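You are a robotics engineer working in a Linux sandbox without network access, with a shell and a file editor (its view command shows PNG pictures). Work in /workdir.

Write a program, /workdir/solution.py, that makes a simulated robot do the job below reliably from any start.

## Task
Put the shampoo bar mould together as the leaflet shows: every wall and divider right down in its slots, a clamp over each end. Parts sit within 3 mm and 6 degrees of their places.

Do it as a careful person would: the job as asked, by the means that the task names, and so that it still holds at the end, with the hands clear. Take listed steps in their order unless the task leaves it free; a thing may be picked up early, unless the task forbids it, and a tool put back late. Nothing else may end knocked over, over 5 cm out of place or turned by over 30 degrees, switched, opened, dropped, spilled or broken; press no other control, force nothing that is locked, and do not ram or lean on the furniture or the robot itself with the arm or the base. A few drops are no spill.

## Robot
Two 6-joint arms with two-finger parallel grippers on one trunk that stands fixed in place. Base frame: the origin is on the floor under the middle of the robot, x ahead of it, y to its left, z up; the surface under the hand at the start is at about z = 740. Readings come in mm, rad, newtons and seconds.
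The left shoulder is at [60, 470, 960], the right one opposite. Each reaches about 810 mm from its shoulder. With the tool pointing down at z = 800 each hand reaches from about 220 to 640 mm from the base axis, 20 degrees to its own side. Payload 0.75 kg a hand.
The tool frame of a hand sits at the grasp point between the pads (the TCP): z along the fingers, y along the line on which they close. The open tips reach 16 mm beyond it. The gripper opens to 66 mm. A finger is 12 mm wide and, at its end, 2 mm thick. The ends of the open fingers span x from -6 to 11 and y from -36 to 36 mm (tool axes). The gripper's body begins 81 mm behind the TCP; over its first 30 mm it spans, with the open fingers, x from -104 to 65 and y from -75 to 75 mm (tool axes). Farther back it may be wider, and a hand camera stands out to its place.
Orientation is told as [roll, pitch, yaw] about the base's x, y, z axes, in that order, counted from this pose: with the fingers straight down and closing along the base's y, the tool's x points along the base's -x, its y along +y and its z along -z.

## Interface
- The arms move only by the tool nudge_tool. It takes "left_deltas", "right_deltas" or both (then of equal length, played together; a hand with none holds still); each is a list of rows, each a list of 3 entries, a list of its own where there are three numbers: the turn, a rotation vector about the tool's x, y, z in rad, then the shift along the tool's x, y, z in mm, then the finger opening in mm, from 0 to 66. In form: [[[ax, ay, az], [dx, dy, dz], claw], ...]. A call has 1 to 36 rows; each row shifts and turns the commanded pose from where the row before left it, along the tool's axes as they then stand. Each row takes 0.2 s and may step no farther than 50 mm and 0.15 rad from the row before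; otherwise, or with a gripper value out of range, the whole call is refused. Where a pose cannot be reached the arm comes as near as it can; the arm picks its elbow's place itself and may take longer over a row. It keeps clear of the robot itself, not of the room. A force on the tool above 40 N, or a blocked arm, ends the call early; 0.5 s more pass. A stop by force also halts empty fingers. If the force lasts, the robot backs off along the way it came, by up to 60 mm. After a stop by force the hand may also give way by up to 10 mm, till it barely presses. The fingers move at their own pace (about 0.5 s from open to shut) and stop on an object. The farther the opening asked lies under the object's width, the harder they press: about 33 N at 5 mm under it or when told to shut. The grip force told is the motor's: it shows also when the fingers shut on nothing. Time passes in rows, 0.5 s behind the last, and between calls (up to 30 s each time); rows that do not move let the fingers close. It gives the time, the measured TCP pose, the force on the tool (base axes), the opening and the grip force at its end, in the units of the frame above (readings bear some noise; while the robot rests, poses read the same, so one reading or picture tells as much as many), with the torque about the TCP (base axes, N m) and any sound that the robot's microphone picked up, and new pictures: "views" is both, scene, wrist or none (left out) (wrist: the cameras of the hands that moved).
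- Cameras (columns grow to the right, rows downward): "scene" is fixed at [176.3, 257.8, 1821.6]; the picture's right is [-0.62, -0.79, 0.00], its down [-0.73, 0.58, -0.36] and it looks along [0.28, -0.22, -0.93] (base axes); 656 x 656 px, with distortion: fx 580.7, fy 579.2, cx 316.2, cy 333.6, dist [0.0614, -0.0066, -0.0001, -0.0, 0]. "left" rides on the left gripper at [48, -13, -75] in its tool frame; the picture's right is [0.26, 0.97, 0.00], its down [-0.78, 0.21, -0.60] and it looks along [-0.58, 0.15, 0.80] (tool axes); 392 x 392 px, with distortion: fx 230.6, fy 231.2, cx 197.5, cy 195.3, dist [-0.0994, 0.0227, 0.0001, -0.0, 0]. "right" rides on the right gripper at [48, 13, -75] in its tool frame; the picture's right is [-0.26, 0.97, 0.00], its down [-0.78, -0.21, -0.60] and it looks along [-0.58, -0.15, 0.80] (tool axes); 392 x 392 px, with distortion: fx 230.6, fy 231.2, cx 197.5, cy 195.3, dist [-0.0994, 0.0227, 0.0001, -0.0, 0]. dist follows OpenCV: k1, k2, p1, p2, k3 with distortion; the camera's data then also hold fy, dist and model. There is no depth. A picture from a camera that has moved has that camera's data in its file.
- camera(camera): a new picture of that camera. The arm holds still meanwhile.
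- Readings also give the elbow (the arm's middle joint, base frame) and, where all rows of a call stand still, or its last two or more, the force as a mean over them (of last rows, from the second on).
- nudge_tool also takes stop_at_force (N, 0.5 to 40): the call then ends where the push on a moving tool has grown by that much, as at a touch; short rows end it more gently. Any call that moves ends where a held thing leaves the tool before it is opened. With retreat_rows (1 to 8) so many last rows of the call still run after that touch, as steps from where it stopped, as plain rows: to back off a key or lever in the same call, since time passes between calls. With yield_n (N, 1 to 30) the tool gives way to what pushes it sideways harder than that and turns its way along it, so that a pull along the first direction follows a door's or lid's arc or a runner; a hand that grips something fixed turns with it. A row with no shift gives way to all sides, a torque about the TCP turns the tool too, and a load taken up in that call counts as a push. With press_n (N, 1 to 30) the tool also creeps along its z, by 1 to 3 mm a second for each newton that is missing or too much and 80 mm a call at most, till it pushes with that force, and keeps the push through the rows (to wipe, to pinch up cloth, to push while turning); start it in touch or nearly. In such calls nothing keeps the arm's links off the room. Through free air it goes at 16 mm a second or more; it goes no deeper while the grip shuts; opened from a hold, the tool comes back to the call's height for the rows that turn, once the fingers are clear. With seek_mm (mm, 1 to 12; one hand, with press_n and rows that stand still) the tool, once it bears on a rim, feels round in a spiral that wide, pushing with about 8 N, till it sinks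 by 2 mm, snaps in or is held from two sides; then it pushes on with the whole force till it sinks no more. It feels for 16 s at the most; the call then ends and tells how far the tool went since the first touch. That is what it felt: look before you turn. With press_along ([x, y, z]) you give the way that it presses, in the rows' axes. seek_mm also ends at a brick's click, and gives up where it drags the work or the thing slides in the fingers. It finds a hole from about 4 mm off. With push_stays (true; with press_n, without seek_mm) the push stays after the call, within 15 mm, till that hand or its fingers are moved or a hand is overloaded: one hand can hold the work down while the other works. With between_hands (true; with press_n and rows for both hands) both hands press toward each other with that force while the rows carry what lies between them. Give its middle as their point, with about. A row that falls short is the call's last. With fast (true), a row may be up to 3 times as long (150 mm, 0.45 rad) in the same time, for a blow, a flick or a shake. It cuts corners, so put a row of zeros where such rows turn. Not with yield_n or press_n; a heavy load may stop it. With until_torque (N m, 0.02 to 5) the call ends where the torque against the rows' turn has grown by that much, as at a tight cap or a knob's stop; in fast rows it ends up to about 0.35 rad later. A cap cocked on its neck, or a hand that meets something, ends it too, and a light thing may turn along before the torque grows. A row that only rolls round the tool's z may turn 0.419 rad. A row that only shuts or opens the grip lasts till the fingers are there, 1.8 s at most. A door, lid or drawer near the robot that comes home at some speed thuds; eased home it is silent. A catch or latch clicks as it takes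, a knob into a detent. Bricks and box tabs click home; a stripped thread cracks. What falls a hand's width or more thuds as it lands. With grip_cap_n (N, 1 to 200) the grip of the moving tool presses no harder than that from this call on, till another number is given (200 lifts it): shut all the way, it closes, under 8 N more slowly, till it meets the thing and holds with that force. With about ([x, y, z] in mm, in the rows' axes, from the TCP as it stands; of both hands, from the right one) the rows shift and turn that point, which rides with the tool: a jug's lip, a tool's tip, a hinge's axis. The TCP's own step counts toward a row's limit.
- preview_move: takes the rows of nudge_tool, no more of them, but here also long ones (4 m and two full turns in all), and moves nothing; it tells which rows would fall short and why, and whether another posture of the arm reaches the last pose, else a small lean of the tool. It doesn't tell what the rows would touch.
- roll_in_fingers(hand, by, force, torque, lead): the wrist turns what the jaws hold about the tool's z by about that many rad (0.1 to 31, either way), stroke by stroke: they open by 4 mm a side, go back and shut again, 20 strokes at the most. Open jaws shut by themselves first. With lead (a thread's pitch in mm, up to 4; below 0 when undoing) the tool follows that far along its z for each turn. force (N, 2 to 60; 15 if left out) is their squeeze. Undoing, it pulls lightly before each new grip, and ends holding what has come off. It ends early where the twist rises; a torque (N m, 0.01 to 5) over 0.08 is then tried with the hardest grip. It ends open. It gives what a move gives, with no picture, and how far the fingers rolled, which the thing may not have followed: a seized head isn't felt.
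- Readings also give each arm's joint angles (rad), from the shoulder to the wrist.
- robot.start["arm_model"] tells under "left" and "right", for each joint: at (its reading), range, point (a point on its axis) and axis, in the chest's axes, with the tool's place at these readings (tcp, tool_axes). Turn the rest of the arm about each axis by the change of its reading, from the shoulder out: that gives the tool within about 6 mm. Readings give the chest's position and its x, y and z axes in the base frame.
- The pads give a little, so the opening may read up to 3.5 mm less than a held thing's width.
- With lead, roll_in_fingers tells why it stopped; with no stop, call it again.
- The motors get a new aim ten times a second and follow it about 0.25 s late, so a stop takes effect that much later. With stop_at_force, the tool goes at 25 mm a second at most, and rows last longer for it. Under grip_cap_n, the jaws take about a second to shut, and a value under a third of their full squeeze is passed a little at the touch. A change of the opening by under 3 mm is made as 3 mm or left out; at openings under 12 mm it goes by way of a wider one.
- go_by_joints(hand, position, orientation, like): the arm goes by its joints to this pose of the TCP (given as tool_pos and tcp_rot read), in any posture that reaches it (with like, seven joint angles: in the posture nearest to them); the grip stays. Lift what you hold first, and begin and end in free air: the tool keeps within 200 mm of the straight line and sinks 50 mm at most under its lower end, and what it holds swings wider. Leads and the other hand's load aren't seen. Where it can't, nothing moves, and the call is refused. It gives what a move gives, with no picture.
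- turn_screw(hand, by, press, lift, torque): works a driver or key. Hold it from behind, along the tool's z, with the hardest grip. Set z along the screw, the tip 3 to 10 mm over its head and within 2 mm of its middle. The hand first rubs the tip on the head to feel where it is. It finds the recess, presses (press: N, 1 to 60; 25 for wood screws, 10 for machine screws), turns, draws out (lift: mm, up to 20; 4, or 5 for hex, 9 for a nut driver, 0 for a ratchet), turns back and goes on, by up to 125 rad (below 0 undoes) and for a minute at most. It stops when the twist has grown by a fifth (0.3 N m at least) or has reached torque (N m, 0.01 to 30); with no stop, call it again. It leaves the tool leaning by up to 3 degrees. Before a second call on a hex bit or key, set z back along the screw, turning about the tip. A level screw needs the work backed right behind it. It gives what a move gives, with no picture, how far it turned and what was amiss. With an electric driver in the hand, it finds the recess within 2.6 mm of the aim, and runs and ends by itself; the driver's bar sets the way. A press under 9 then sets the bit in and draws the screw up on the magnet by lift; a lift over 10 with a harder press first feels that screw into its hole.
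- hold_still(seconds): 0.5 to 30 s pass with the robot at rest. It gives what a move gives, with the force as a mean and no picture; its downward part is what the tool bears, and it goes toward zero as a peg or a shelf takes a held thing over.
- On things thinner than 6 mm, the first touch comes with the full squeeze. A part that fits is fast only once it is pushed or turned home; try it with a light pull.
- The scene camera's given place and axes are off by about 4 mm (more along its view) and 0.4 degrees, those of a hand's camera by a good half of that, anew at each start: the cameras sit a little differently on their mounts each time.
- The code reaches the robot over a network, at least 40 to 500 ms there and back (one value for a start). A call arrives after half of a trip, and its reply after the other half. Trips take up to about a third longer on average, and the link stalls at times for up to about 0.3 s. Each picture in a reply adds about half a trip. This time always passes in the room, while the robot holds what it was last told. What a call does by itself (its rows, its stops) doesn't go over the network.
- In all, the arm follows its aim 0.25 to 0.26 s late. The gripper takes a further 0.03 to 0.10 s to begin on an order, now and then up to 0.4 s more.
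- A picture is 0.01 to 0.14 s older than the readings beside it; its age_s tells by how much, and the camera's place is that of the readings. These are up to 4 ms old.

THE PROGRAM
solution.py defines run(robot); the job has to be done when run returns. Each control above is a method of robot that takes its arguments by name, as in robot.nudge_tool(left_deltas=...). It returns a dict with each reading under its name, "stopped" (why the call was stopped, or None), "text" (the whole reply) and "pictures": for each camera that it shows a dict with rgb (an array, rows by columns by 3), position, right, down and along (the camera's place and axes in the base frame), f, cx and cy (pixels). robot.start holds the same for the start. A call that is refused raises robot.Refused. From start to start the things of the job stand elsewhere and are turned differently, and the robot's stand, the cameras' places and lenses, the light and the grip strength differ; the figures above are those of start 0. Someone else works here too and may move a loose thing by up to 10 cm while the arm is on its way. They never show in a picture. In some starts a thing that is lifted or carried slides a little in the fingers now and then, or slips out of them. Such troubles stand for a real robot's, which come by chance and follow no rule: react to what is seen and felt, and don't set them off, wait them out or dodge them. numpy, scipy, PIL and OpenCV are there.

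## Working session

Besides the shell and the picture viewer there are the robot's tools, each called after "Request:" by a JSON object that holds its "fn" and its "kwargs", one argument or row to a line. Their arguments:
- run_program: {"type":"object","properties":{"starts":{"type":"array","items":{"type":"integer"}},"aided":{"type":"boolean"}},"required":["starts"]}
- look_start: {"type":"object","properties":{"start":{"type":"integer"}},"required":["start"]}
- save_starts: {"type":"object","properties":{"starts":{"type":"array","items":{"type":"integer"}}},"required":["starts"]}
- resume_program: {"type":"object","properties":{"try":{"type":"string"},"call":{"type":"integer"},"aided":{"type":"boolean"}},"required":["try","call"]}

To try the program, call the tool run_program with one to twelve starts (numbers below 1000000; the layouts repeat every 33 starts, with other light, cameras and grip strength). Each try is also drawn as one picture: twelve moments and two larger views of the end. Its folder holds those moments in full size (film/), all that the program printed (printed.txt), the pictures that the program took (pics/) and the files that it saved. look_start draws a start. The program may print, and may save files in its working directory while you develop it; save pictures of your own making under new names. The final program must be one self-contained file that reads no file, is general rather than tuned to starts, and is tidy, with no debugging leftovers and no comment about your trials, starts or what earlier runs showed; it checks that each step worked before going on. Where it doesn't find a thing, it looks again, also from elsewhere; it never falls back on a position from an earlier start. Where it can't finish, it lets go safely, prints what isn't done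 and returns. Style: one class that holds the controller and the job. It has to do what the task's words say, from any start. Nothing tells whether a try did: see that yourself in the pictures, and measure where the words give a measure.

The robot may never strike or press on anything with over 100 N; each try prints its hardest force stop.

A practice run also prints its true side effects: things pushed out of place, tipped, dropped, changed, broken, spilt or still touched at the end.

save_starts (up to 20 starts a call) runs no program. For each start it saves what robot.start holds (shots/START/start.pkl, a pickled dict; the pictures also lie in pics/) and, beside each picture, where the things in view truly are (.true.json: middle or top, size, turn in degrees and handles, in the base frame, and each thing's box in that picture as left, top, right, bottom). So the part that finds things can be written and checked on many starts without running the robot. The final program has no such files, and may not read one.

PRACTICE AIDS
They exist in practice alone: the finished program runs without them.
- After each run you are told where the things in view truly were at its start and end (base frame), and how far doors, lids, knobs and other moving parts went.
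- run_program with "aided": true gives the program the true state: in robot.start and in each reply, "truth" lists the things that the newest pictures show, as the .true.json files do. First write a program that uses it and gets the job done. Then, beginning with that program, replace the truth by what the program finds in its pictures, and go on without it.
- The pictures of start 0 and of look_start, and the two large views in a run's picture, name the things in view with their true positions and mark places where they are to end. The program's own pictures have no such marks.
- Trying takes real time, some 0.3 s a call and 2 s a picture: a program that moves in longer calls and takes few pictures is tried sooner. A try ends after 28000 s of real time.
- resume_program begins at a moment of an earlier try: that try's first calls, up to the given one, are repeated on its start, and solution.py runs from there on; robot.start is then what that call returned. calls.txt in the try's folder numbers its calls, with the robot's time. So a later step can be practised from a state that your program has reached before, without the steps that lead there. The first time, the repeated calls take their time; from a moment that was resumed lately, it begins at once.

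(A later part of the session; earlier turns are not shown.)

```bash
cd /workdir && ls && wc -l src/* && cat src/a_geom.py src/b_arm.py src/c_parts.py
```

```text
an1.py
an2.py
an3.py
an4.py
build.py
core.py
dd.py
dev.py
kin.py
lib0.py
mont.py
pics
replay.py
runs
shots
sm.py
solution.py
src
start0
sub.py
t1.py
t2.py
t3.py
t4.py
t5.py
t6.py
t7.py
t8.py
tab.py
tfind.py
v
vis.py
   72 src/a_geom.py
   89 src/b_arm.py
  146 src/c_parts.py
  262 src/d_vis.py
  196 src/e_motion.py
  208 src/f_find.py
  370 src/g_job.py
  132 src/z_dev.py
 1475 total
"""Puts the shampoo bar mould together.

Lengths are in mm and angles in rad. Poses are 4 x 4 matrices. The things on the bench are box models whose
edges are fitted to the pictures; the arms are steered in joint space, where their play can be allowed for.
"""
import itertools
from types import SimpleNamespace as NS

import cv2
import numpy as np
from scipy.linalg import block_diag
from scipy.spatial.transform import Rotation


# ---------------------------------------------------------------- poses

def rot(v):
    return cv2.Rodrigues(np.asarray(v, float))[0]


def rotvec(R):
    return Rotation.from_matrix(R).as_rotvec()


def frame(p=(0, 0, 0), r=(0, 0, 0)):
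    """The pose at the place p, turned by the matrix or rotation vector r."""
    T, r = np.eye(4), np.asarray(r, float)
    T[:3, :3] = r if r.ndim == 2 else rot(r)
    T[:3, 3] = p
    return T


def flat(x, y, z, yaw=0.0):
    return frame((x, y, z), (0, 0, yaw))


def yaw_of(T):
    return np.arctan2(T[1, 0], T[0, 0])


def wrap(angle, period=2 * np.pi):
    return (angle + period / 2) % period - period / 2


def inv(T):
    return frame(-T[:3, :3].T @ T[:3, 3], T[:3, :3].T)


def apply(T, points):
    return np.asarray(points, float) @ T[:3, :3].T + T[:3, 3]


def twist(d):
    return frame(d[:3], d[3:])


def untwist(T):
    return np.r_[T[:3, 3], rotvec(T[:3, :3])]


def blend(A, B, share):
    return A @ twist(share * untwist(inv(A) @ B))


def shifted(T, shift):
    return frame(T[:3, 3] + shift, T[:3, :3])


def turned(point, turn):
    """The motion that turns about a point."""
    return frame(point, turn) @ frame(-np.asarray(point, float))


# ---------------------------------------------------------------- arms

HANDS = ('left', 'right')
SIDE = {'left': 1, 'right': -1}
OTHER = {'left': 'right', 'right': 'left'}
UPPER_ARM, FOREARM, HAND = np.array([59.55, 0, 300]), 300.0, 199.7
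JOINT_RANGE = np.array([[-3.0, -1.75, 0.23, -1.5, 0.2, -3.0], [3.0, 1.215, 3.0, 1.5, 2.17, 3.0]])
COMMAND_RANGE = np.array([[-3.04, -1.8, 0.205, -3.0, 0.1, -3.04], [3.04, 1.2205, 3.1, 3.0, 2.19, 3.04]])
JOINT_PLAY = np.array([2.8, 15, 7.5, 2.5, 2.5, 3]) * 1e-3
FINGERS_DOWN = np.diag([-1.0, 1, -1])
FINGER_TIP = 16.0
TRAVEL_Z = 905.0
# Balls (x, y, z, radius) that enclose a hand and its cameras.
HAND_BALLS = np.array([(0, 0, -5, 38), (0, 0, -50, 55), (-70, 0, -100, 42), (40, 0, -95, 35), (0, 45, -95, 35),
                       (0, -45, -95, 35), (0, 0, -150, 55), (0, 0, -200, 45)], float)


def shoulder(hand):
    return np.array([60, 470 * SIDE[hand], 960.0])


def forward(hand, q):
    s = -SIDE[hand]
    waist, forearm = rot((0, 0, s * q[0])), rot((0, q[1] + q[2], 0))
    wrist = shoulder(hand) + waist @ (rot((0, q[1], 0)) @ UPPER_ARM + FOREARM * forearm[:, 2])
    R = waist @ forearm @ rot((0, 0, s * q[3])) @ rot((0, q[4], 0)) @ rot((0, 0, s * q[5]))
    return frame(wrist + HAND * R[:, 2], R)


def wrist_of(T):
    return T[:3, 3] - HAND * T[:3, 2]


def arm_balls(hand, T):
    """Balls that enclose the whole arm with its tool at T."""
    q = inverse(hand, T)
    elbow = shoulder(hand) + rot((0, 0, -SIDE[hand] * q[0])) @ rot((0, q[1], 0)) @ UPPER_ARM
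    links = np.vstack([np.linspace(shoulder(hand), elbow, 9), np.linspace(elbow, wrist_of(T), 9)])
    return np.vstack([np.c_[links, np.full(len(links), 52)], np.c_[apply(T, HAND_BALLS[:, :3]), HAND_BALLS[:, 3]]])


def bearing(hand, T):
    return np.arctan2(*(T[:3, 3] - shoulder(hand))[1::-1])


def inverse(hand, T):
    """The joint angles for a tool pose, elbow up; beyond its reach the arm points that way."""
    s, upper = -SIDE[hand], np.linalg.norm(UPPER_ARM)
    x, y, z = wrist_of(T) - shoulder(hand)
    bend = np.arccos(np.clip((x * x + y * y + z * z - upper ** 2 - FOREARM ** 2) / (2 * upper * FOREARM), -1, 1))
    pitch = np.arctan2(np.hypot(x, y), z) - np.arctan2(FOREARM * np.sin(bend), upper + FOREARM * np.cos(bend))
    kink, waist = np.arctan2(UPPER_ARM[0], UPPER_ARM[2]), np.arctan2(y, x)
    W = (rot((0, 0, waist)) @ rot((0, pitch + bend, 0))).T @ T[:3, :3]
    return np.array([s * waist, pitch - kink, bend + kink, s * np.arctan2(W[1, 2], W[0, 2]),
                     np.arccos(np.clip(W[2, 2], -1, 1)), s * np.arctan2(W[2, 1], -W[2, 0])])


def joint_room(q):
    """How far the joints are from their nearest limit."""
    return min((q - JOINT_RANGE[0]).min(), (JOINT_RANGE[1] - q).min())


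def joint_rates(hand, q):
    """How the tool shifts and turns with each joint."""
    back = inv(forward(hand, q))
    return np.stack([untwist(back @ forward(hand, q + 1e-4 * e)) / 1e-4 for e in np.eye(6)], 1)


def usual_sag(q):
    """By how much the command differs from the reading of joints that bear the arm's weight."""
    return np.array([0, -0.028 * np.sin(q[1] + 0.2), -0.008, 0, 0, 0])


def pose_distance(A, B):
    d = untwist(inv(A) @ B)
    return np.linalg.norm(d[:3]) + 100 * np.linalg.norm(d[3:])


def strain(q):
    """A cost for postures near the limits, where the arm is hard to steer finely."""
    room = joint_room(q)
    return 100.0 - room if room < 0.03 else 4 * max(0, 0.25 - room) + 2 * max(0, 0.8 - q[2]) + 2 * max(0, 0.55 - q[4])


def hold(tips, lean):
    """The tool's pose with its fingertips at a point, closing along y and leaning toward -x, where its camera is."""
    return frame(tips, (0, -lean, 0)) @ frame(r=FINGERS_DOWN) @ frame((0, 0, -FINGER_TIP))


# ---------------------------------------------------------------- the things

TABLE_Z, DECK_X, DECK_Z = 740.0, 190.0, 835.0
TABLE, BROWN, TAN, WHITE, BOARD, STEEL, BLACK = range(7)
# Each material's lightness, red against blue, and green against both, as logarithms.
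COLOURS = np.array([[0, .03, .04], [-.6, .75, -.04], [-.05, .75, .1], [.15, .03, 0], [-.9, -.08, 0], [0, 0, 0], [-1.5, 0, 0]])
OPPONENT = np.array([[.33, .34, .33], [1, 0, -1], [-.5, 1, -.5]])


def inside(boxes, points):
    return ((points[..., None, :] > boxes[:, 0]) & (points[..., None, :] < boxes[:, 1])).all(-1).any(-1)


def shape(boxes, materials, step=1.5):
    """A union of boxes (x0, x1, y0, y1, z0, z1), with points along its outer edges. Black boxes stand for round things."""
    boxes, materials = np.array(boxes, float).reshape(-1, 3, 2).transpose(0, 2, 1), np.broadcast_to(materials, len(boxes))
    points, along, lines, eye = [np.zeros((0, 3))], [np.zeros((0, 3))], [], np.eye(3)
    for (lo, hi), a in itertools.product(boxes[materials != BLACK], range(3)):
        b, c = (a + 1) % 3, (a + 2) % 3
        count = max(1, round((hi[a] - lo[a]) / step))
        for u, v in itertools.product((lo[b], hi[b]), (lo[c], hi[c])):
            X = np.outer(lo[a] + (np.arange(count) + .5) / count * (hi[a] - lo[a]) + 1e-3, eye[a]) + u * eye[b] + v * eye[c]
            filled = sum(inside(boxes, X + .1 * (s * eye[b] + t * eye[c])).astype(int) for s in (-1, 1) for t in (-1, 1))
            points.append(X[filled % 2 == 1])
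            along.append(np.tile(eye[a], (len(points[-1]), 1)))
            lines += [(a, u, v)] * len(points[-1])
    return NS(boxes=boxes, materials=materials, points=np.vstack(points), along=np.vstack(along),
              line=np.unique(np.reshape(lines, (-1, 3)), axis=0, return_inverse=True)[1].ravel(), step=step)


def lands(length, slots, y, z):
    """The boxes between slots (middle, width) across a plate, which are wider at their upper mouth."""
    boxes = []
    for flare, heights in ((0, (z[0], z[1] - 2.5)), (1.8, (z[1] - 2.5, z[1]))):
        xs = [-length / 2] + [middle + s * (width + flare) / 2 for middle, width in slots for s in (-1, 1)] + [length / 2]
        boxes += [(a, b, *y, *heights) for a, b in zip(xs[::2], xs[1::2])]
    return boxes


def part_kind(name, size, boxes, materials, depth, leads, offsets, grip=19):
    """A kind of part: how deep it goes in, how far each end leads as it enters, and where it may be gripped."""
    foot = np.array([0, 0, -size[2] / 2])
    return NS(name=name, length=size[0], thick=size[1], height=size[2], shape=shape(boxes, materials), depth=depth,
              leads=leads, offsets=offsets, grip=grip, foot=foot, corners=foot + np.outer((-.5, .5), (size[0], 0, 0)))


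DIVIDERS_AT, ENDS_AT, SIDES_AT = (-60, -20, 20, 60), 105, 56
THIN_SLOTS = [(x, 4.7) for x in DIVIDERS_AT]
# A part's x runs along it and its z is up; the slots of a wall face its +y.
SIDE_WALL = part_kind('side wall', (240, 12, 62), [(-120, 120, -6, 1, -31, 31)]
                      + lands(240, [(-ENDS_AT, 10.7)] + THIN_SLOTS + [(ENDS_AT, 10.7)], (1, 6), (-31, 31)),
                      TAN, depth=12, leads=(-2.0, 1.2), offsets=(0, 40, -40))
END_WALL = part_kind('end wall', (108, 10, 50), [(-54, 54, -5, 0, -25, 25)] + lands(108, [(0, 4.7)], (0, 5), (-25, 25)),
                     TAN, depth=50, leads=(-1.2, 1.2), offsets=(0, 14, 26, -14, -26))
LONG_DIVIDER = part_kind('long divider', (209, 4, 50), [(-104.5, 104.5, -2, 2, -25, -1)] + lands(209, THIN_SLOTS, (-2, 2), (-1, 25)),
                         WHITE, depth=50, leads=(-1.8, 1.5), offsets=(0, 40, -40))
SHORT_DIVIDER = part_kind('short divider', (109, 4, 62), [(-54.5, 54.5, -2, 2, -5.5, 31), (-54.5, -2.35, -2, 2, -31, -5.5),
                                         (2.35, 54.5, -2, 2, -31, -5.5)],
                          WHITE, depth=50, leads=(-1.5, 1.5), offsets=(16, 26, -16, -26))
CLAMP = part_kind('clamp', (134, 14, 46), [(-66.5, 66.5, -7, 7, 4, 8), (-66.5, -63, -7, 7, -23, 4), (63, 66.5, -7, 7, -23, 4),
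                                  (-6.5, 6.5, -6.5, 6.5, 8, 23)],
                  [STEEL, STEEL, STEEL, BLACK], depth=27, leads=(1.5, -1.2), offsets=(0,), grip=14.5)
KNOB = np.array([0, 0, 15.5])

BASE = shape([(-135, 135, -78, 78, 0, 12), (-135, 135, -48.8, 48.8, 12, 24)]
             + [(-135, 135, y, y + 14.8, 12, 24) for y in (-78, 63.2)]
             + [(x, x + 14, y, y + 14.4, 12, 24) for x in (-135, 121) for y in (-63.2, 48.8)], BROWN)
RIM_AT, RIM_WIDTH = 70.2, 15.6
PARTS_BOARD = shape([(-142.5, 142.5, -132.5, 132.5, 0, 9), (-48, 48, -111, -89, 9, 38)], BOARD)
# The holders of a board; its y runs away from the robot.
HOLDERS = {'left': [(SIDE_WALL, 0, -35), (SIDE_WALL, 0, 30), (LONG_DIVIDER, 0, 100)],
           'right': [(END_WALL, x, 100) for x in (-72, 72)] + [(SHORT_DIVIDER, x, y) for y in (-35, 30) for x in (-72, 72)]}
# The leaflet's steps: the hand, the kind of part, and the poses on the base of which it is to take one.
STEPS = ([('left', SIDE_WALL, [flat(0, s * SIDES_AT, 43, np.pi * (s > 0))]) for s in (1, -1)]
         + [('right', END_WALL, [flat(s * ENDS_AT, 0, 49, s * np.pi / 2)]) for s in (1, -1)]
         + [('left', LONG_DIVIDER, [flat(0, 0, 49, yaw) for yaw in (0, np.pi)])]
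         + [('right', SHORT_DIVIDER, [flat(x, 0, 55, s * np.pi / 2) for s in (1, -1)]) for x in DIVIDERS_AT[::-1]]
         + [(hand, CLAMP, [flat(-SIDE[hand] * ENDS_AT, 0, 70, s * np.pi / 2) for s in (1, -1)]) for hand in HANDS[::-1]])
# A part enters tilted, with one corner this much lower than the other, since the slots have no lead-in along it.
STAGGER = 7.0
# Shifts along and across a part for further tries at its slots, and for freeing it where it catches in them.
DITHERS = ((0, 0), (0, 0), (1, 0), (-1, 0), (0, 1), (0, -1))
WIGGLES = ((2.5, 0), (-2.5, 0), (0, 2.5), (0, -2.5), (4.5, 0), (-4.5, 0))
WORK_YAW, MOST_TILT, TRIES = -0.9, 0.165, 5


def gripper(opening):
    """Roughly what a hand hides."""
    fingers = [(-7, 9, *sorted((s * opening / 2, s * (opening / 2 + thick))), z - 27, z)
               for s in (-1, 1) for thick, z in ((10, 16), (25, -11), (36, -38))]
    return shape(fingers + [(-104, 65, -45, 45, -220, -78), (-30, 30, -70, 70, -110, -65)], BLACK)


def body(shape_, local, parent=None, **more):
    """Something with a pose on its parent; doubt tells how sure that is, and home is its pose in a holder or in its slots."""
    return NS(**{'shape': shape_, 'local': local, 'parent': parent, 'found': True, 'doubt': 0.7, 'home': None, **more})


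def world(b):
    return b.local if b.parent is None else world(b.parent) @ b.local


def attach(b, parent):
    b.local, b.parent = world(b) if parent is None else inv(world(parent)) @ world(b), parent


def root(b):
    return b if b.parent is None else root(b.parent)


def rides_on(b, carrier):
    return b is not None and (b is carrier or rides_on(b.parent, carrier))


def loose(shape_, **more):
    """A body that stands free on the bench and has yet to be found."""
    return body(shape_, np.eye(4), found=False, doubt=5.0, **more)


def level_freedom(b, shift, turn, sway=0.0):
    """The twists of a body that slides about on the bench, and that may also rise and tilt by a share of that."""
    back = world(b)[:3, :3].T
    return block_diag(shift * back * [1, 1, sway], turn * back * [sway, sway, 1])


def footed_freedom(kind, spreads):
    """The twists of a part that leans about its lower edge."""
    S = np.diag(np.array(spreads, float))
    S[1, 3] = -S[3, 3] * kind.height / 2
    return S


def lies_flat(T):
    return abs(T[2, 1]) > 0.7


def upright(part):
    """A part's pose without the sideways lean that its holder allows."""
    T = world(part)
    return T @ turned(part.kind.foot, (-np.arctan2(T[2, 1], T[2, 2]), 0, 0))


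def require(condition, complaint):
    if not condition:
        raise RuntimeError(complaint)
```

```bash
cd /workdir && cat src/d_vis.py src/e_motion.py
```

```text
# ---------------------------------------------------------------- seeing

FINGER_OPENINGS = (4, 30, 66)
# The two fingers in the left hand's picture at those openings; the right hand's picture is its mirror image.
FINGER_OUTLINES = np.array([
    [[(-9, 400), (-9, 180), (50, 163), (198, 141), (196, 160), (144, 400)],
     [(207, 400), (201, 162), (208, 145), (330, 226), (400, 236), (400, 400)]],
    [[(-9, 400), (-9, 154), (25, 160), (166, 134), (166, 152), (74, 400)],
     [(250, 400), (229, 173), (238, 152), (360, 232), (400, 238), (400, 400)]],
    [[(-9, 400), (-9, 135), (10, 133), (122, 123), (122, 148), (10, 400)],
     [(304, 400), (266, 182), (277, 163), (380, 220), (400, 220), (400, 400)]]], float)


LINE_POINTS, LINE_POWER = 10, 0.6


def project(picture, X):
    xy = X[..., :2] / np.maximum(X[..., 2:], 1e-3)
    r2 = np.minimum((xy * xy).sum(-1, keepdims=True), 3.0)
    k1, k2 = picture['dist'][:2]
    return xy * (1 + r2 * (k1 + r2 * k2)) * [picture['f'], picture['fy']] + [picture['cx'], picture['cy']]


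def unproject(picture, uv):
    xy = seen = (uv - [picture['cx'], picture['cy']]) / [picture['f'], picture['fy']]
    k1, k2 = picture['dist'][:2]
    for _ in range(8):
        r2 = (xy * xy).sum(-1, keepdims=True)
        xy = seen / (1 + r2 * (k1 + r2 * k2))
    return np.concatenate([xy, np.ones_like(xy[..., :1])], -1)


def camera_pose(picture):
    U, _, V = np.linalg.svd(np.array([picture['right'], picture['down'], picture['along']], float).T)
    return frame(picture['position'], U @ V)


def make_view(picture, camera, hand=None, opening=0.0):
    """A picture with its camera's body and with a mask over the hand's own fingers."""
    mask = np.zeros(picture['rgb'].shape[:2], np.uint8)
    if hand:
        outlines = np.tensordot([np.interp(opening, FINGER_OPENINGS, e) for e in np.eye(3)], FINGER_OUTLINES, 1)
        if hand == 'right':
            outlines[..., 0] = 2 * picture['cx'] - outlines[..., 0]
        for outline in outlines:
            cv2.fillPoly(mask, [outline.round().astype(np.int32)], 1)
        mask = cv2.dilate(mask, np.ones((9, 9), np.uint8))
    return NS(picture=picture, camera=camera, image=picture['rgb'].astype(np.float32), mask=mask.astype(np.float32))


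def unmasked(view):
    return NS(**{**vars(view), 'mask': 0 * view.mask})


def sample(image, uv):
    grid = uv.reshape(len(uv), -1, 2).astype(np.float32)
    values = cv2.remap(image, grid[..., 0], grid[..., 1], cv2.INTER_LINEAR, borderMode=cv2.BORDER_REPLICATE)
    return values.reshape(uv.shape[:-1] + image.shape[2:])


def cast(origin, rays, bodies):
    """What each ray meets first: how far along it, the material, the face's normal and the body's index."""
    far = np.where(rays[:, 2] < -1e-6, (TABLE_Z - 6 - origin[2]) / np.minimum(rays[:, 2], -1e-6), 1e6)
    material, normal, owner = np.full(len(rays), TABLE), np.tile([0., 0, 1], (len(rays), 1)), np.full(len(rays), -1)
    for i, b in enumerate(bodies):
        T = world(b)
        boxes, d = b.shape.boxes - apply(inv(T), origin), rays @ T[:3, :3]
        rate = 1 / np.where(np.abs(d) < 1e-9, 1e-9, d)
        t1, t2 = boxes[:, 0].min(0) * rate, boxes[:, 1].max(0) * rate
        k = np.flatnonzero(np.maximum(np.minimum(t1, t2).max(1), 0) < np.maximum(t1, t2).min(1))
        t1, t2 = boxes[:, 0] * rate[k, None], boxes[:, 1] * rate[k, None]
        entry = np.minimum(t1, t2)
        near = entry.max(2)
        near[(near > np.maximum(t1, t2).min(2)) | (near < 0)] = np.inf
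        n = np.flatnonzero(near.min(1) < far[k])
        k, box = k[n], near[n].argmin(1)
        axis = entry[n, box].argmax(1)
        far[k], material[k], owner[k] = near[n, box], b.shape.materials[box], i
        normal[k] = -T[:3, :3].T[axis] * np.sign(d[k, axis])[:, None]
    return far, material, normal, owner


def visible_edges(view, bodies, spacing=3.0):
    """Points on the model edges that a view should show, with the change of colour to expect across each."""
    picture, camera = view.picture, world(view.camera)
    to_camera, eye = inv(camera), camera[:3, 3]
    X, along, owner, line = [], [], [], []
    for i, b in enumerate(bodies):
        T = world(b)
        P, A = apply(T, b.shape.points), b.shape.along @ T[:3, :3].T
        length = np.linalg.norm(pixels(view, P + A * b.shape.step) - pixels(view, P), axis=1)
        k = in_sight(view, P) & (np.arange(len(P)) * .618034 % 1 < length / spacing)
        X.append(P[k])
        along.append(A[k])
        owner.append(np.full(k.sum(), i))
        line.append(b.shape.line[k] + 1000 * i)
    X, along, owner, line = np.vstack(X), np.vstack(along), np.concatenate(owner), np.concatenate(line)
    k = cast(eye, X - eye, bodies)[0] > 1 - 1.0 / np.linalg.norm(X - eye, axis=1)
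    X, along, owner, line = X[k], along[k], owner[k], line[k]
    C = apply(to_camera, X)
    uv = project(picture, C)
    tangent = project(picture, apply(to_camera, X + .5 * along)) - uv
    across = tangent[:, ::-1] * [1, -1] / (np.linalg.norm(tangent, axis=1, keepdims=True) + 1e-9)
    rays1, rays2 = [unproject(picture, uv + s * across) @ camera[:3, :3].T for s in (-1.2, 1.2)]
    (far1, m1, n1, o1), (far2, m2, n2, o2) = cast(eye, rays1, bodies), cast(eye, rays2, bodies)
    alike = (m1 == m2) & (np.abs((n1 * n2).sum(1)) > .9)
    drop = ((rays1 * far1[:, None] - rays2 * far2[:, None]) * n1).sum(1) * alike
    k = (~alike | (np.abs(drop) > 2)) & (np.minimum(far1, far2) > .93 * C[:, 2]) & ((o1 == owner) | (o2 == owner))
    change = COLOURS[m2] - COLOURS[m1]
    change[:, 0] += .3 * (np.abs(n2[:, 2]) - np.abs(n1[:, 2]) - np.sign(drop))
    # The points of one line share their errors, so a long line counts for less than its length.
    weight = np.minimum(1, LINE_POINTS / np.bincount(line[k], minlength=1)[line[k]]) ** LINE_POWER
    return NS(X=X[k], owner=owner[k], uv=uv[k], across=across[k], change=change[k], same=(m1 == m2)[k], weight=weight,
              shiny=((m1 == STEEL) | (m2 == STEEL))[k])


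def log_colour(rgb):
    return np.log(rgb + 8) @ OPPONENT.T.astype(np.float32)


def edge_score(edges, step):
    """How well changes of colour, some for each edge point, agree with what is expected there (0 to 1)."""
    expected = edges.change
    light, hue = step[..., 0], np.linalg.norm(expected[:, 1:], axis=1, keepdims=True)
    by_hue = np.einsum('nsk,nk->ns', step[..., 1:], expected[:, 1:]) / np.maximum(hue, .1)
    sure = np.clip(np.abs(expected[:, :1]) / .5, 0, 1) * np.where(edges.shiny, .3, 1)[:, None]
    by_light = np.abs(light) * np.where(light * expected[:, :1] > 0, 1, 1 - sure)
    neutral = np.exp(-(step[..., 1] / (.25 + .5 * np.abs(light))) ** 2) * np.where(edges.same, .6, 1)[:, None]
    return np.where(hue > .4, np.tanh(np.maximum(by_hue, 0) / .3), np.tanh(by_light / .25) * neutral)


def match_edges(view, edges, reach):
    """The likeliest picture edges within reach pixels across each model edge: their offsets and scores."""
    s = np.arange(-reach - 2, reach + 2.1, .5)
    tangent = edges.across[:, ::-1] * [1, -1]
    grid = (edges.uv[:, None, None] + s[:, None, None] * edges.across[:, None, None]
            + np.array([[-1.3], [0], [1.3]]) * tangent[:, None, None])
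    rgb = sample(view.image, grid).mean(2)
    colour = log_colour(rgb)
    score = edge_score(edges, (colour[:, 8:] - colour[:, :-8] + colour[:, 6:-2] - colour[:, 2:-6]) / 2)
    slope = np.linalg.norm(rgb[:, 5:-3] - rgb[:, 3:-5], axis=2)
    a, b, c = slope[:, :-2], slope[:, 1:-1], slope[:, 2:]
    peak = (b > a) & (b >= c) & (b > 4) & (sample(view.mask, grid[:, 5:-5, 1]) < .5)
    score = score[:, 1:-1] * peak
    offset = s[5:-5] + .25 * (a - c) / np.minimum(a - 2 * b + c, -1e-6) * peak
    best = np.argsort(-score, 1)[:, :3 + reach // 6]
    return np.take_along_axis(offset, best, 1), np.take_along_axis(score, best, 1)


def edge_rates(view, edges, bodies, movers):
    """How far each edge point moves in the picture for a small twist of each mover."""
    to_camera = inv(world(view.camera))
    G = np.stack([((project(view.picture, apply(to_camera, edges.X + .1 * d)) - edges.uv) * edges.across).sum(1) / .1
                  for d in np.eye(3)], 1)
    rates = []
    for mover in movers:
        T = world(mover)
        sign = np.array([rides_on(b, mover) for b in bodies], float)[edges.owner] - rides_on(view.camera, mover)
        rates.append(sign[:, None] * np.hstack([G @ T[:3, :3], np.cross(edges.X - T[:3, 3], G) @ T[:3, :3]]))
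    return np.hstack(rates)


def fit(views, bodies, free, reaches=(14, 6, 3), starts=24):
    """Moves the free bodies, each given with the twists that are one standard deviation, until the model edges lie on the pictures'.

    Each body is left with the number of its edge points that are in view (seen) and that were found (hits).
    """
    movers = [b for b, _ in free]
    sigma = block_diag(*[S[:, S.any(0)] for _, S in free])
    x, origins, rng = np.zeros(sigma.shape[1]), [b.local for b in movers], np.random.default_rng(0)
    for b in bodies:
        b.seen = b.hits = 0
    for reach in reaches:
        found = [(view, edges) for view in views for edges in [visible_edges(view, bodies)] if len(edges.X) > 2]
        if not found:
            return 0.0
        J = np.vstack([edge_rates(view, edges, bodies, movers) for view, edges in found]) @ sigma
        offset, score = map(np.vstack, zip(*[match_edges(view, edges, reach) for view, edges in found]))
        worth = np.concatenate([edges.weight for _, edges in found])
        d = np.vstack([np.zeros(len(x)), rng.normal(size=((starts - 1) * (reach > 4), len(x)))])
        d *= np.minimum(1, .5 * reach / (np.sqrt(((d @ J.T) ** 2).mean(1, keepdims=True)) + 1e-9))
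        for width in np.geomspace(max(.7, reach / 4), .7, 9):
            miss = offset - (d @ J.T)[..., None]
            w = score * np.exp(-.5 * (miss / width) ** 2)
            total = w.sum(2)
            weight = total / (total + .15) * score.max(1) * worth / max(width, .8) ** 2
            pull = (w * miss).sum(2) / (total + 1e-9) * weight
            H = (J.T * weight[:, None]) @ J + np.eye(len(x))
            d = d + np.linalg.solve(H, (pull @ J - x - d)[..., None])[..., 0]
        miss = offset - (d @ J.T)[..., None]
        merit = (score * np.exp(-.5 * miss ** 2)).max(2) @ worth - .5 * ((x + d) ** 2).sum(1)
        best = merit.argmax()
        x += d[best]
        for b, origin, step in zip(movers, origins, (sigma @ x).reshape(-1, 6)):
            b.local = origin @ twist(step)
    hit, owner = ((np.abs(miss[best]) < 1.3) & (score > .15)).any(1), np.concatenate([edges.owner for _, edges in found])
    for i, b in enumerate(bodies):
        b.seen, b.hits = int((owner == i).sum()), int(hit[owner == i].sum())
    return merit[best]


def pixels(view, X):
    return project(view.picture, apply(inv(world(view.camera)), X))


def pixel_size(view, point):
    return np.linalg.norm(point - world(view.camera)[:3, 3], axis=-1) / view.picture['f']


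def raster(zone, pitch, z):
    """Places all over a zone (x0, x1, y0, y1)."""
    return np.mgrid[zone[0]:zone[1]:pitch, zone[2]:zone[3]:pitch, z:z + 1].reshape(3, -1).T.astype(float)


def in_sight(view, X):
    C = apply(inv(world(view.camera)), X)
    uv, size = project(view.picture, C), np.array(view.mask.shape[::-1])
    seen = (C[:, 2] > 15) & (np.hypot(C[:, 0], C[:, 1]) < 1.6 * C[:, 2]) & (uv > 4).all(1) & (uv < size - 5).all(1)
    seen[seen] = view.mask[tuple(uv[seen].round().astype(int).T[::-1])] == 0
    return seen


def knob_likeness(view, knobs):
    """How much the picture looks at these places like a black spot among colourless things (0 to 1)."""
    uv, radius = pixels(view, knobs)[:, None], 7 / pixel_size(view, knobs)
    colour = cv2.GaussianBlur(log_colour(view.image), (0, 0), .35 * np.median(radius))
    light = colour[..., 0][view.mask == 0]
    colour -= np.median(colour[view.mask == 0][light >= np.percentile(light, 70)], 0)
    angles = np.arange(10) * np.pi / 5
    ring = sample(colour, uv + 1.9 * radius[:, None, None] * np.stack([np.cos(angles), np.sin(angles)], 1))
    spot = sample(colour, uv)
    contrast = np.tanh(np.maximum(ring[..., 0] - spot[..., 0], 0) / .4).mean(1)
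    black = np.clip(-spot[:, 0, 0] - .3, 0, .6) / .6
    hue = np.linalg.norm(ring[..., 1:], axis=2).mean(1) + np.linalg.norm(spot[:, 0, 1:], axis=1)
    return contrast * black * np.clip(1.8 - 2 * hue, 0, 1) * in_sight(view, knobs)


def distinct(scores, places, apart, count):
    """The indices of the best places that lie well apart."""
    scores, best = scores.copy(), []
    while len(best) < count and scores.max() > 0:
        best.append(scores.argmax())
        scores[np.linalg.norm(places - places[best[-1]], axis=1) < apart] = 0
    return best


def search(view, group, poses, places, pitch):
    """Tries each pose of a group's first body at each of the places; gives the best score and pose for each place."""
    scores, middle = np.zeros((len(poses), len(places))), places.mean(0)
    blur = .4 * pitch / pixel_size(view, middle)
    colour = cv2.GaussianBlur(log_colour(view.image), (0, 0), blur)
    clear = cv2.copyMakeBorder(1 - view.mask[1:-1, 1:-1], 1, 1, 1, 1, cv2.BORDER_CONSTANT, value=0)
    for k, T in enumerate(poses):
        group[0].local = shifted(T, middle)
        edges = visible_edges(unmasked(view), group, 2 + 5 * blur)
        if len(edges.X) > 7:
            uv, across = pixels(view, edges.X[:, None] + places - middle), (.7 + blur) * edges.across[:, None]
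            score = edge_score(edges, sample(colour, uv + across) - sample(colour, uv - across)) * sample(clear, uv)
            scores[k] = edges.weight @ score / edges.weight.sum()
    return scores.max(0), [poses[k] for k in scores.argmax(0)]


# ---------------------------------------------------------------- the controller and the job

class MouldBuilder:
    """Steers both arms and puts the mould together."""

    def __init__(self, robot):
        self.robot = robot
        self.reading = robot.start
        self.arms = {hand: self.new_arm(hand) for hand in HANDS}
        self.base = loose(BASE, name='base', hand=None)
        self.boards = {hand: loose(PARTS_BOARD, name='parts board', hand=hand) for hand in HANDS}
        self.parts = [loose(CLAMP.shape, name=CLAMP.name, hand=hand, kind=CLAMP) for hand in HANDS]
        for hand in HANDS:
            for kind, x, y in HOLDERS[hand]:
                home = flat(x, y, 9 + kind.height / 2)
                self.parts.append(body(kind.shape, home, self.boards[hand], name=kind.name, hand=hand, kind=kind, home=home))

    def new_arm(self, hand):
        read = self.read_pose(hand)
        tool = body(gripper(66), read)
        camera = body(None, inv(read) @ camera_pose(self.reading['pictures'][hand]), tool)
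        return NS(tool=tool, camera=camera, held=None, plan=None, claw=66.0, command=read, command_known=False,
                  lag=np.r_[np.zeros(6), JOINT_PLAY], lag_doubt=np.diag(np.r_[np.full(6, 8e-3), 0.2 * JOINT_PLAY] ** 2),
                  shift=np.zeros(3), turn=np.eye(3), sightings=[])

    # ------------------------------------------------------------ moving

    def read_pose(self, hand):
        R = Rotation.from_euler('xyz', self.reading[hand + '_tcp_rot']).as_matrix() @ FINGERS_DOWN
        return frame(self.reading[hand + '_tool_pos'], R)

    def pose(self, hand):
        """Where the tool truly is: its reading, put right by what the pictures have shown."""
        arm, T = self.arms[hand], self.read_pose(hand)
        return frame(T[:3, 3] + arm.shift, arm.turn @ T[:3, :3])

    def joints(self, hand, T):
        """The joint readings at which the tool is truly at T."""
        arm = self.arms[hand]
        return inverse(hand, frame(T[:3, 3] - arm.shift, arm.turn.T @ T[:3, :3]))

    def send(self, hand, commands):
        """Plays commanded poses, and tells whether all of them were played."""
        arm, rows = self.arms[hand], []
        for T in commands:
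            start, d = arm.command, untwist(inv(arm.command) @ T)
            count = int(max(np.linalg.norm(d[:3]) / 45, np.linalg.norm(d[3:]) / 0.14)) + 1
            for k in range(1, count + 1):
                goal = start @ twist(d * k / count)
                step = untwist(inv(arm.command) @ goal)
                rows.append([step[3:].tolist(), step[:3].tolist(), float(arm.claw)])
                arm.command = goal
        done = True
        while rows and done:
            self.reading, rows = self.robot.nudge_tool(**{hand + '_deltas': rows[:36]}), rows[36:]
            done = not self.reading['stopped'] and 'out of reach' not in self.reading['text']
        if not done:
            arm.command, arm.command_known = self.read_pose(hand), False
        arm.tool.local = self.pose(hand)
        return done

    def follow(self, hand, path, free=True):
        """Leads the joints through a path of readings. Each is commanded ahead by its sag and by its play."""
        arm = self.arms[hand]
        start = reached = inverse(hand, self.read_pose(hand))
        aim, way, run, commands = inverse(hand, arm.command), np.zeros(6), np.zeros(6), []
        for q in path:
            moves = (np.abs(q - reached) > 7e-4) | ((q - reached) * way > 0)
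            run = np.where(moves & ((q - reached) * way <= 0), 0, run) + moves * np.abs(q - reached)
            way = np.where(moves, np.sign(q - reached), way)
            sag = arm.lag[:6] + usual_sag(q)
            taut = np.where(moves, reached + sag + 0.8 * way * arm.lag[6:], aim)
            if ((taut - aim) * way).max() > 8e-3 and np.abs(q - reached).max() < 0.04:
                commands.append(np.where((taut - aim) * way > 0, taut, aim))
            reached, aim = np.where(moves, q, reached), np.where(moves, q + sag + way * arm.lag[6:], aim)
            commands.append(aim)
        done = self.send(hand, [forward(hand, np.clip(c, *COMMAND_RANGE)) for c in commands])
        if done and free:
            self.learn_lag(hand, start, way * (run > 3e-3))
        return done

    def learn_lag(self, hand, start, way):
        """One Kalman step on the sag and the play of the joints that have just slid in free air."""
        arm, q = self.arms[hand], inverse(hand, self.read_pose(hand))
        lag, moved = inverse(hand, arm.command) - q - usual_sag(q), way != 0
        arm.lag_doubt += np.diag(np.repeat([1, 0.01], 6)) * (3e-4 + 0.006 * np.linalg.norm(q - start)) ** 2
        scatter = np.linalg.pinv(joint_rates(hand, q) / np.repeat([0.35, 2.3e-3], 3)[:, None])
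        noise = (scatter @ scatter.T + 7e-4 ** 2 * np.eye(6))[np.ix_(moved, moved)]
        H = np.hstack([np.eye(6), np.diag(way)])[moved]
        gain = arm.lag_doubt @ H.T @ np.linalg.inv(H @ arm.lag_doubt @ H.T + noise)
        arm.lag += gain @ np.clip(lag[moved] - H @ arm.lag, -0.025, 0.025)
        arm.lag_doubt -= gain @ H @ arm.lag_doubt
        arm.lag[6:] = np.clip(arm.lag[6:], 0.4 * JOINT_PLAY, 2 * JOINT_PLAY)

    def line(self, hand, start, goals, step):
        """The joints along straight lines through true poses, about step mm apart."""
        path = []
        for goal in goals:
            d = untwist(inv(start) @ goal)
            count = int(max(np.linalg.norm(d[:3]), 200 * np.linalg.norm(d[3:])) / step) + 1
            path += [self.joints(hand, self.within_reach(hand, blend(start, goal, k / count))) for k in range(1, count + 1)]
            start = goal
        return path

    def glide(self, hand, *goals, step=8.0, free=True):
        return self.follow(hand, self.line(hand, self.pose(hand), goals, step), free)

    def slide(self, hand, *shifts, step=3.0):
        """Shifts the command without turning it, which the arm follows best."""
        commands = [self.arms[hand].command]
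        for shift in shifts:
            count = int(np.linalg.norm(shift) / step) + 1
            commands += [shifted(commands[-1], np.asarray(shift) * k / count) for k in range(1, count + 1)]
        return self.send(hand, commands[1:])

    def settle(self, hand, goal, heading=(0, 0, -1), points=((0, 0, 0),), within=0.6, tries=4):
        """Brings the given points of the tool over their goals, with the play taken up for a move along heading."""
        q = self.joints(hand, goal)
        run_up = 6e-3 * np.sign(self.joints(hand, shifted(goal, heading)) - q)
        for k in range(tries):
            self.follow(hand, self.line(hand, self.pose(hand), [goal], 8)[:-1] + [q - run_up, q - run_up / 2, q])
            miss = apply(self.pose(hand), points) - apply(goal, points)
            if np.linalg.norm(miss * [1, 1, 0.4], axis=1).max() < within * (1 + 0.2 * k):
                break

    def within_reach(self, hand, T):
        """The pose drawn toward the shoulder as far as the arm needs."""
        toward = (shoulder(hand) - wrist_of(T)) * [1, 1, 0]
        for _ in range(150):
            q = self.joints(hand, T)
            if q[1] < JOINT_RANGE[1, 1] and q[2] > JOINT_RANGE[0, 2]:
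                break
            T = shifted(T, toward / np.linalg.norm(toward))
        return T

    def travel(self, hand, goal):
        """Goes up, across above everything, and down to a pose."""
        arm = self.arms[hand]
        if arm.sightings:
            T, shift, turn = min(reversed(arm.sightings), key=lambda s: pose_distance(s[0], goal))
            swing = rot((0, 0, bearing(hand, goal) - bearing(hand, T)))
            arm.shift, arm.turn = swing @ shift, swing @ turn @ swing.T
        start = self.pose(hand)
        up, over = [self.within_reach(hand, shifted(T, (0, 0, max(0, TRAVEL_Z - T[2, 3])))) for T in (start, goal)]
        turn = wrap(np.arctan2(*over[1::-1, 1]) - np.arctan2(*up[1::-1, 1]))
        ways = [self.swing(hand, up, over, angle) for angle in (turn, turn - 2 * np.pi * np.sign(turn))]
        ways = [way for way in ways if min(map(joint_room, way)) > -0.02 and np.abs(np.diff(way, axis=0)).max() < 0.5]
        ends = self.joints(hand, up), self.joints(hand, over)
        across = ways[0] if ways else list(np.linspace(*ends, int(np.abs(ends[1] - ends[0]).max() / 0.08) + 2))
        done = self.follow(hand, self.line(hand, start, [up], 20) + across)
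        if done and not arm.command_known:
            self.go_by_joints(hand, across[-1])
        require(done and self.glide(hand, goal, step=15), f'the {hand} arm was stopped on its way')

    def swing(self, hand, start, goal, angle):
        """The joints for a straight move of the wrist while the hand turns by an angle about the vertical."""
        rest = rotvec(start[:3, :3].T @ rot((0, 0, -angle)) @ goal[:3, :3])
        span = max(np.linalg.norm(wrist_of(goal) - wrist_of(start)) / 28, abs(angle) / 0.11, np.linalg.norm(rest) / 0.08)
        path = []
        for share in (1 - np.cos(np.linspace(0, np.pi, int(1.3 * span) + 2))) / 2:
            R = rot((0, 0, share * angle)) @ start[:3, :3] @ rot(share * rest)
            wrist = wrist_of(start) * (1 - share) + wrist_of(goal) * share
            path.append(self.joints(hand, frame(wrist + HAND * R[:, 2], R)))
        return path

    def go_by_joints(self, hand, q):
        """Moves by an absolute command, after which the commanded pose is known."""
        arm, T = self.arms[hand], forward(hand, q)
        angles = Rotation.from_matrix(T[:3, :3] @ FINGERS_DOWN).as_euler('xyz')
        try:
            self.reading = self.robot.go_by_joints(hand=hand, position=T[:3, 3].tolist(), orientation=angles.tolist(),
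                                                   like=np.insert(q, 2, 0).tolist())
        except self.robot.Refused:
            return
        arm.command_known = not self.reading['stopped']
        arm.command = T if arm.command_known else self.read_pose(hand)
        arm.tool.local = self.pose(hand)

    def set_claw(self, hand, opening):
        arm = self.arms[hand]
        arm.claw = opening
        self.send(hand, [arm.command] * 2)
        return self.reading[hand + '_width']

    def lift(self, hand, height, step=8.0):
        return self.glide(hand, shifted(self.pose(hand), (0, 0, height)), step=step, free=False)

    def park(self, hand):
        """Takes a hand out of the way of the other one and of the scene camera."""
        arm = self.arms[hand]
        x, y, z = (130, 170, 970) if arm.held is None else (270, 300, 960)
        goal = flat(x, y * SIDE[hand], z) @ flat(0, 0, 0, -SIDE[hand] * (1.3 if arm.held is None else 0.7)) @ frame(r=FINGERS_DOWN)
        if pose_distance(goal, self.pose(hand)) > 40:
            self.travel(hand, goal)
```

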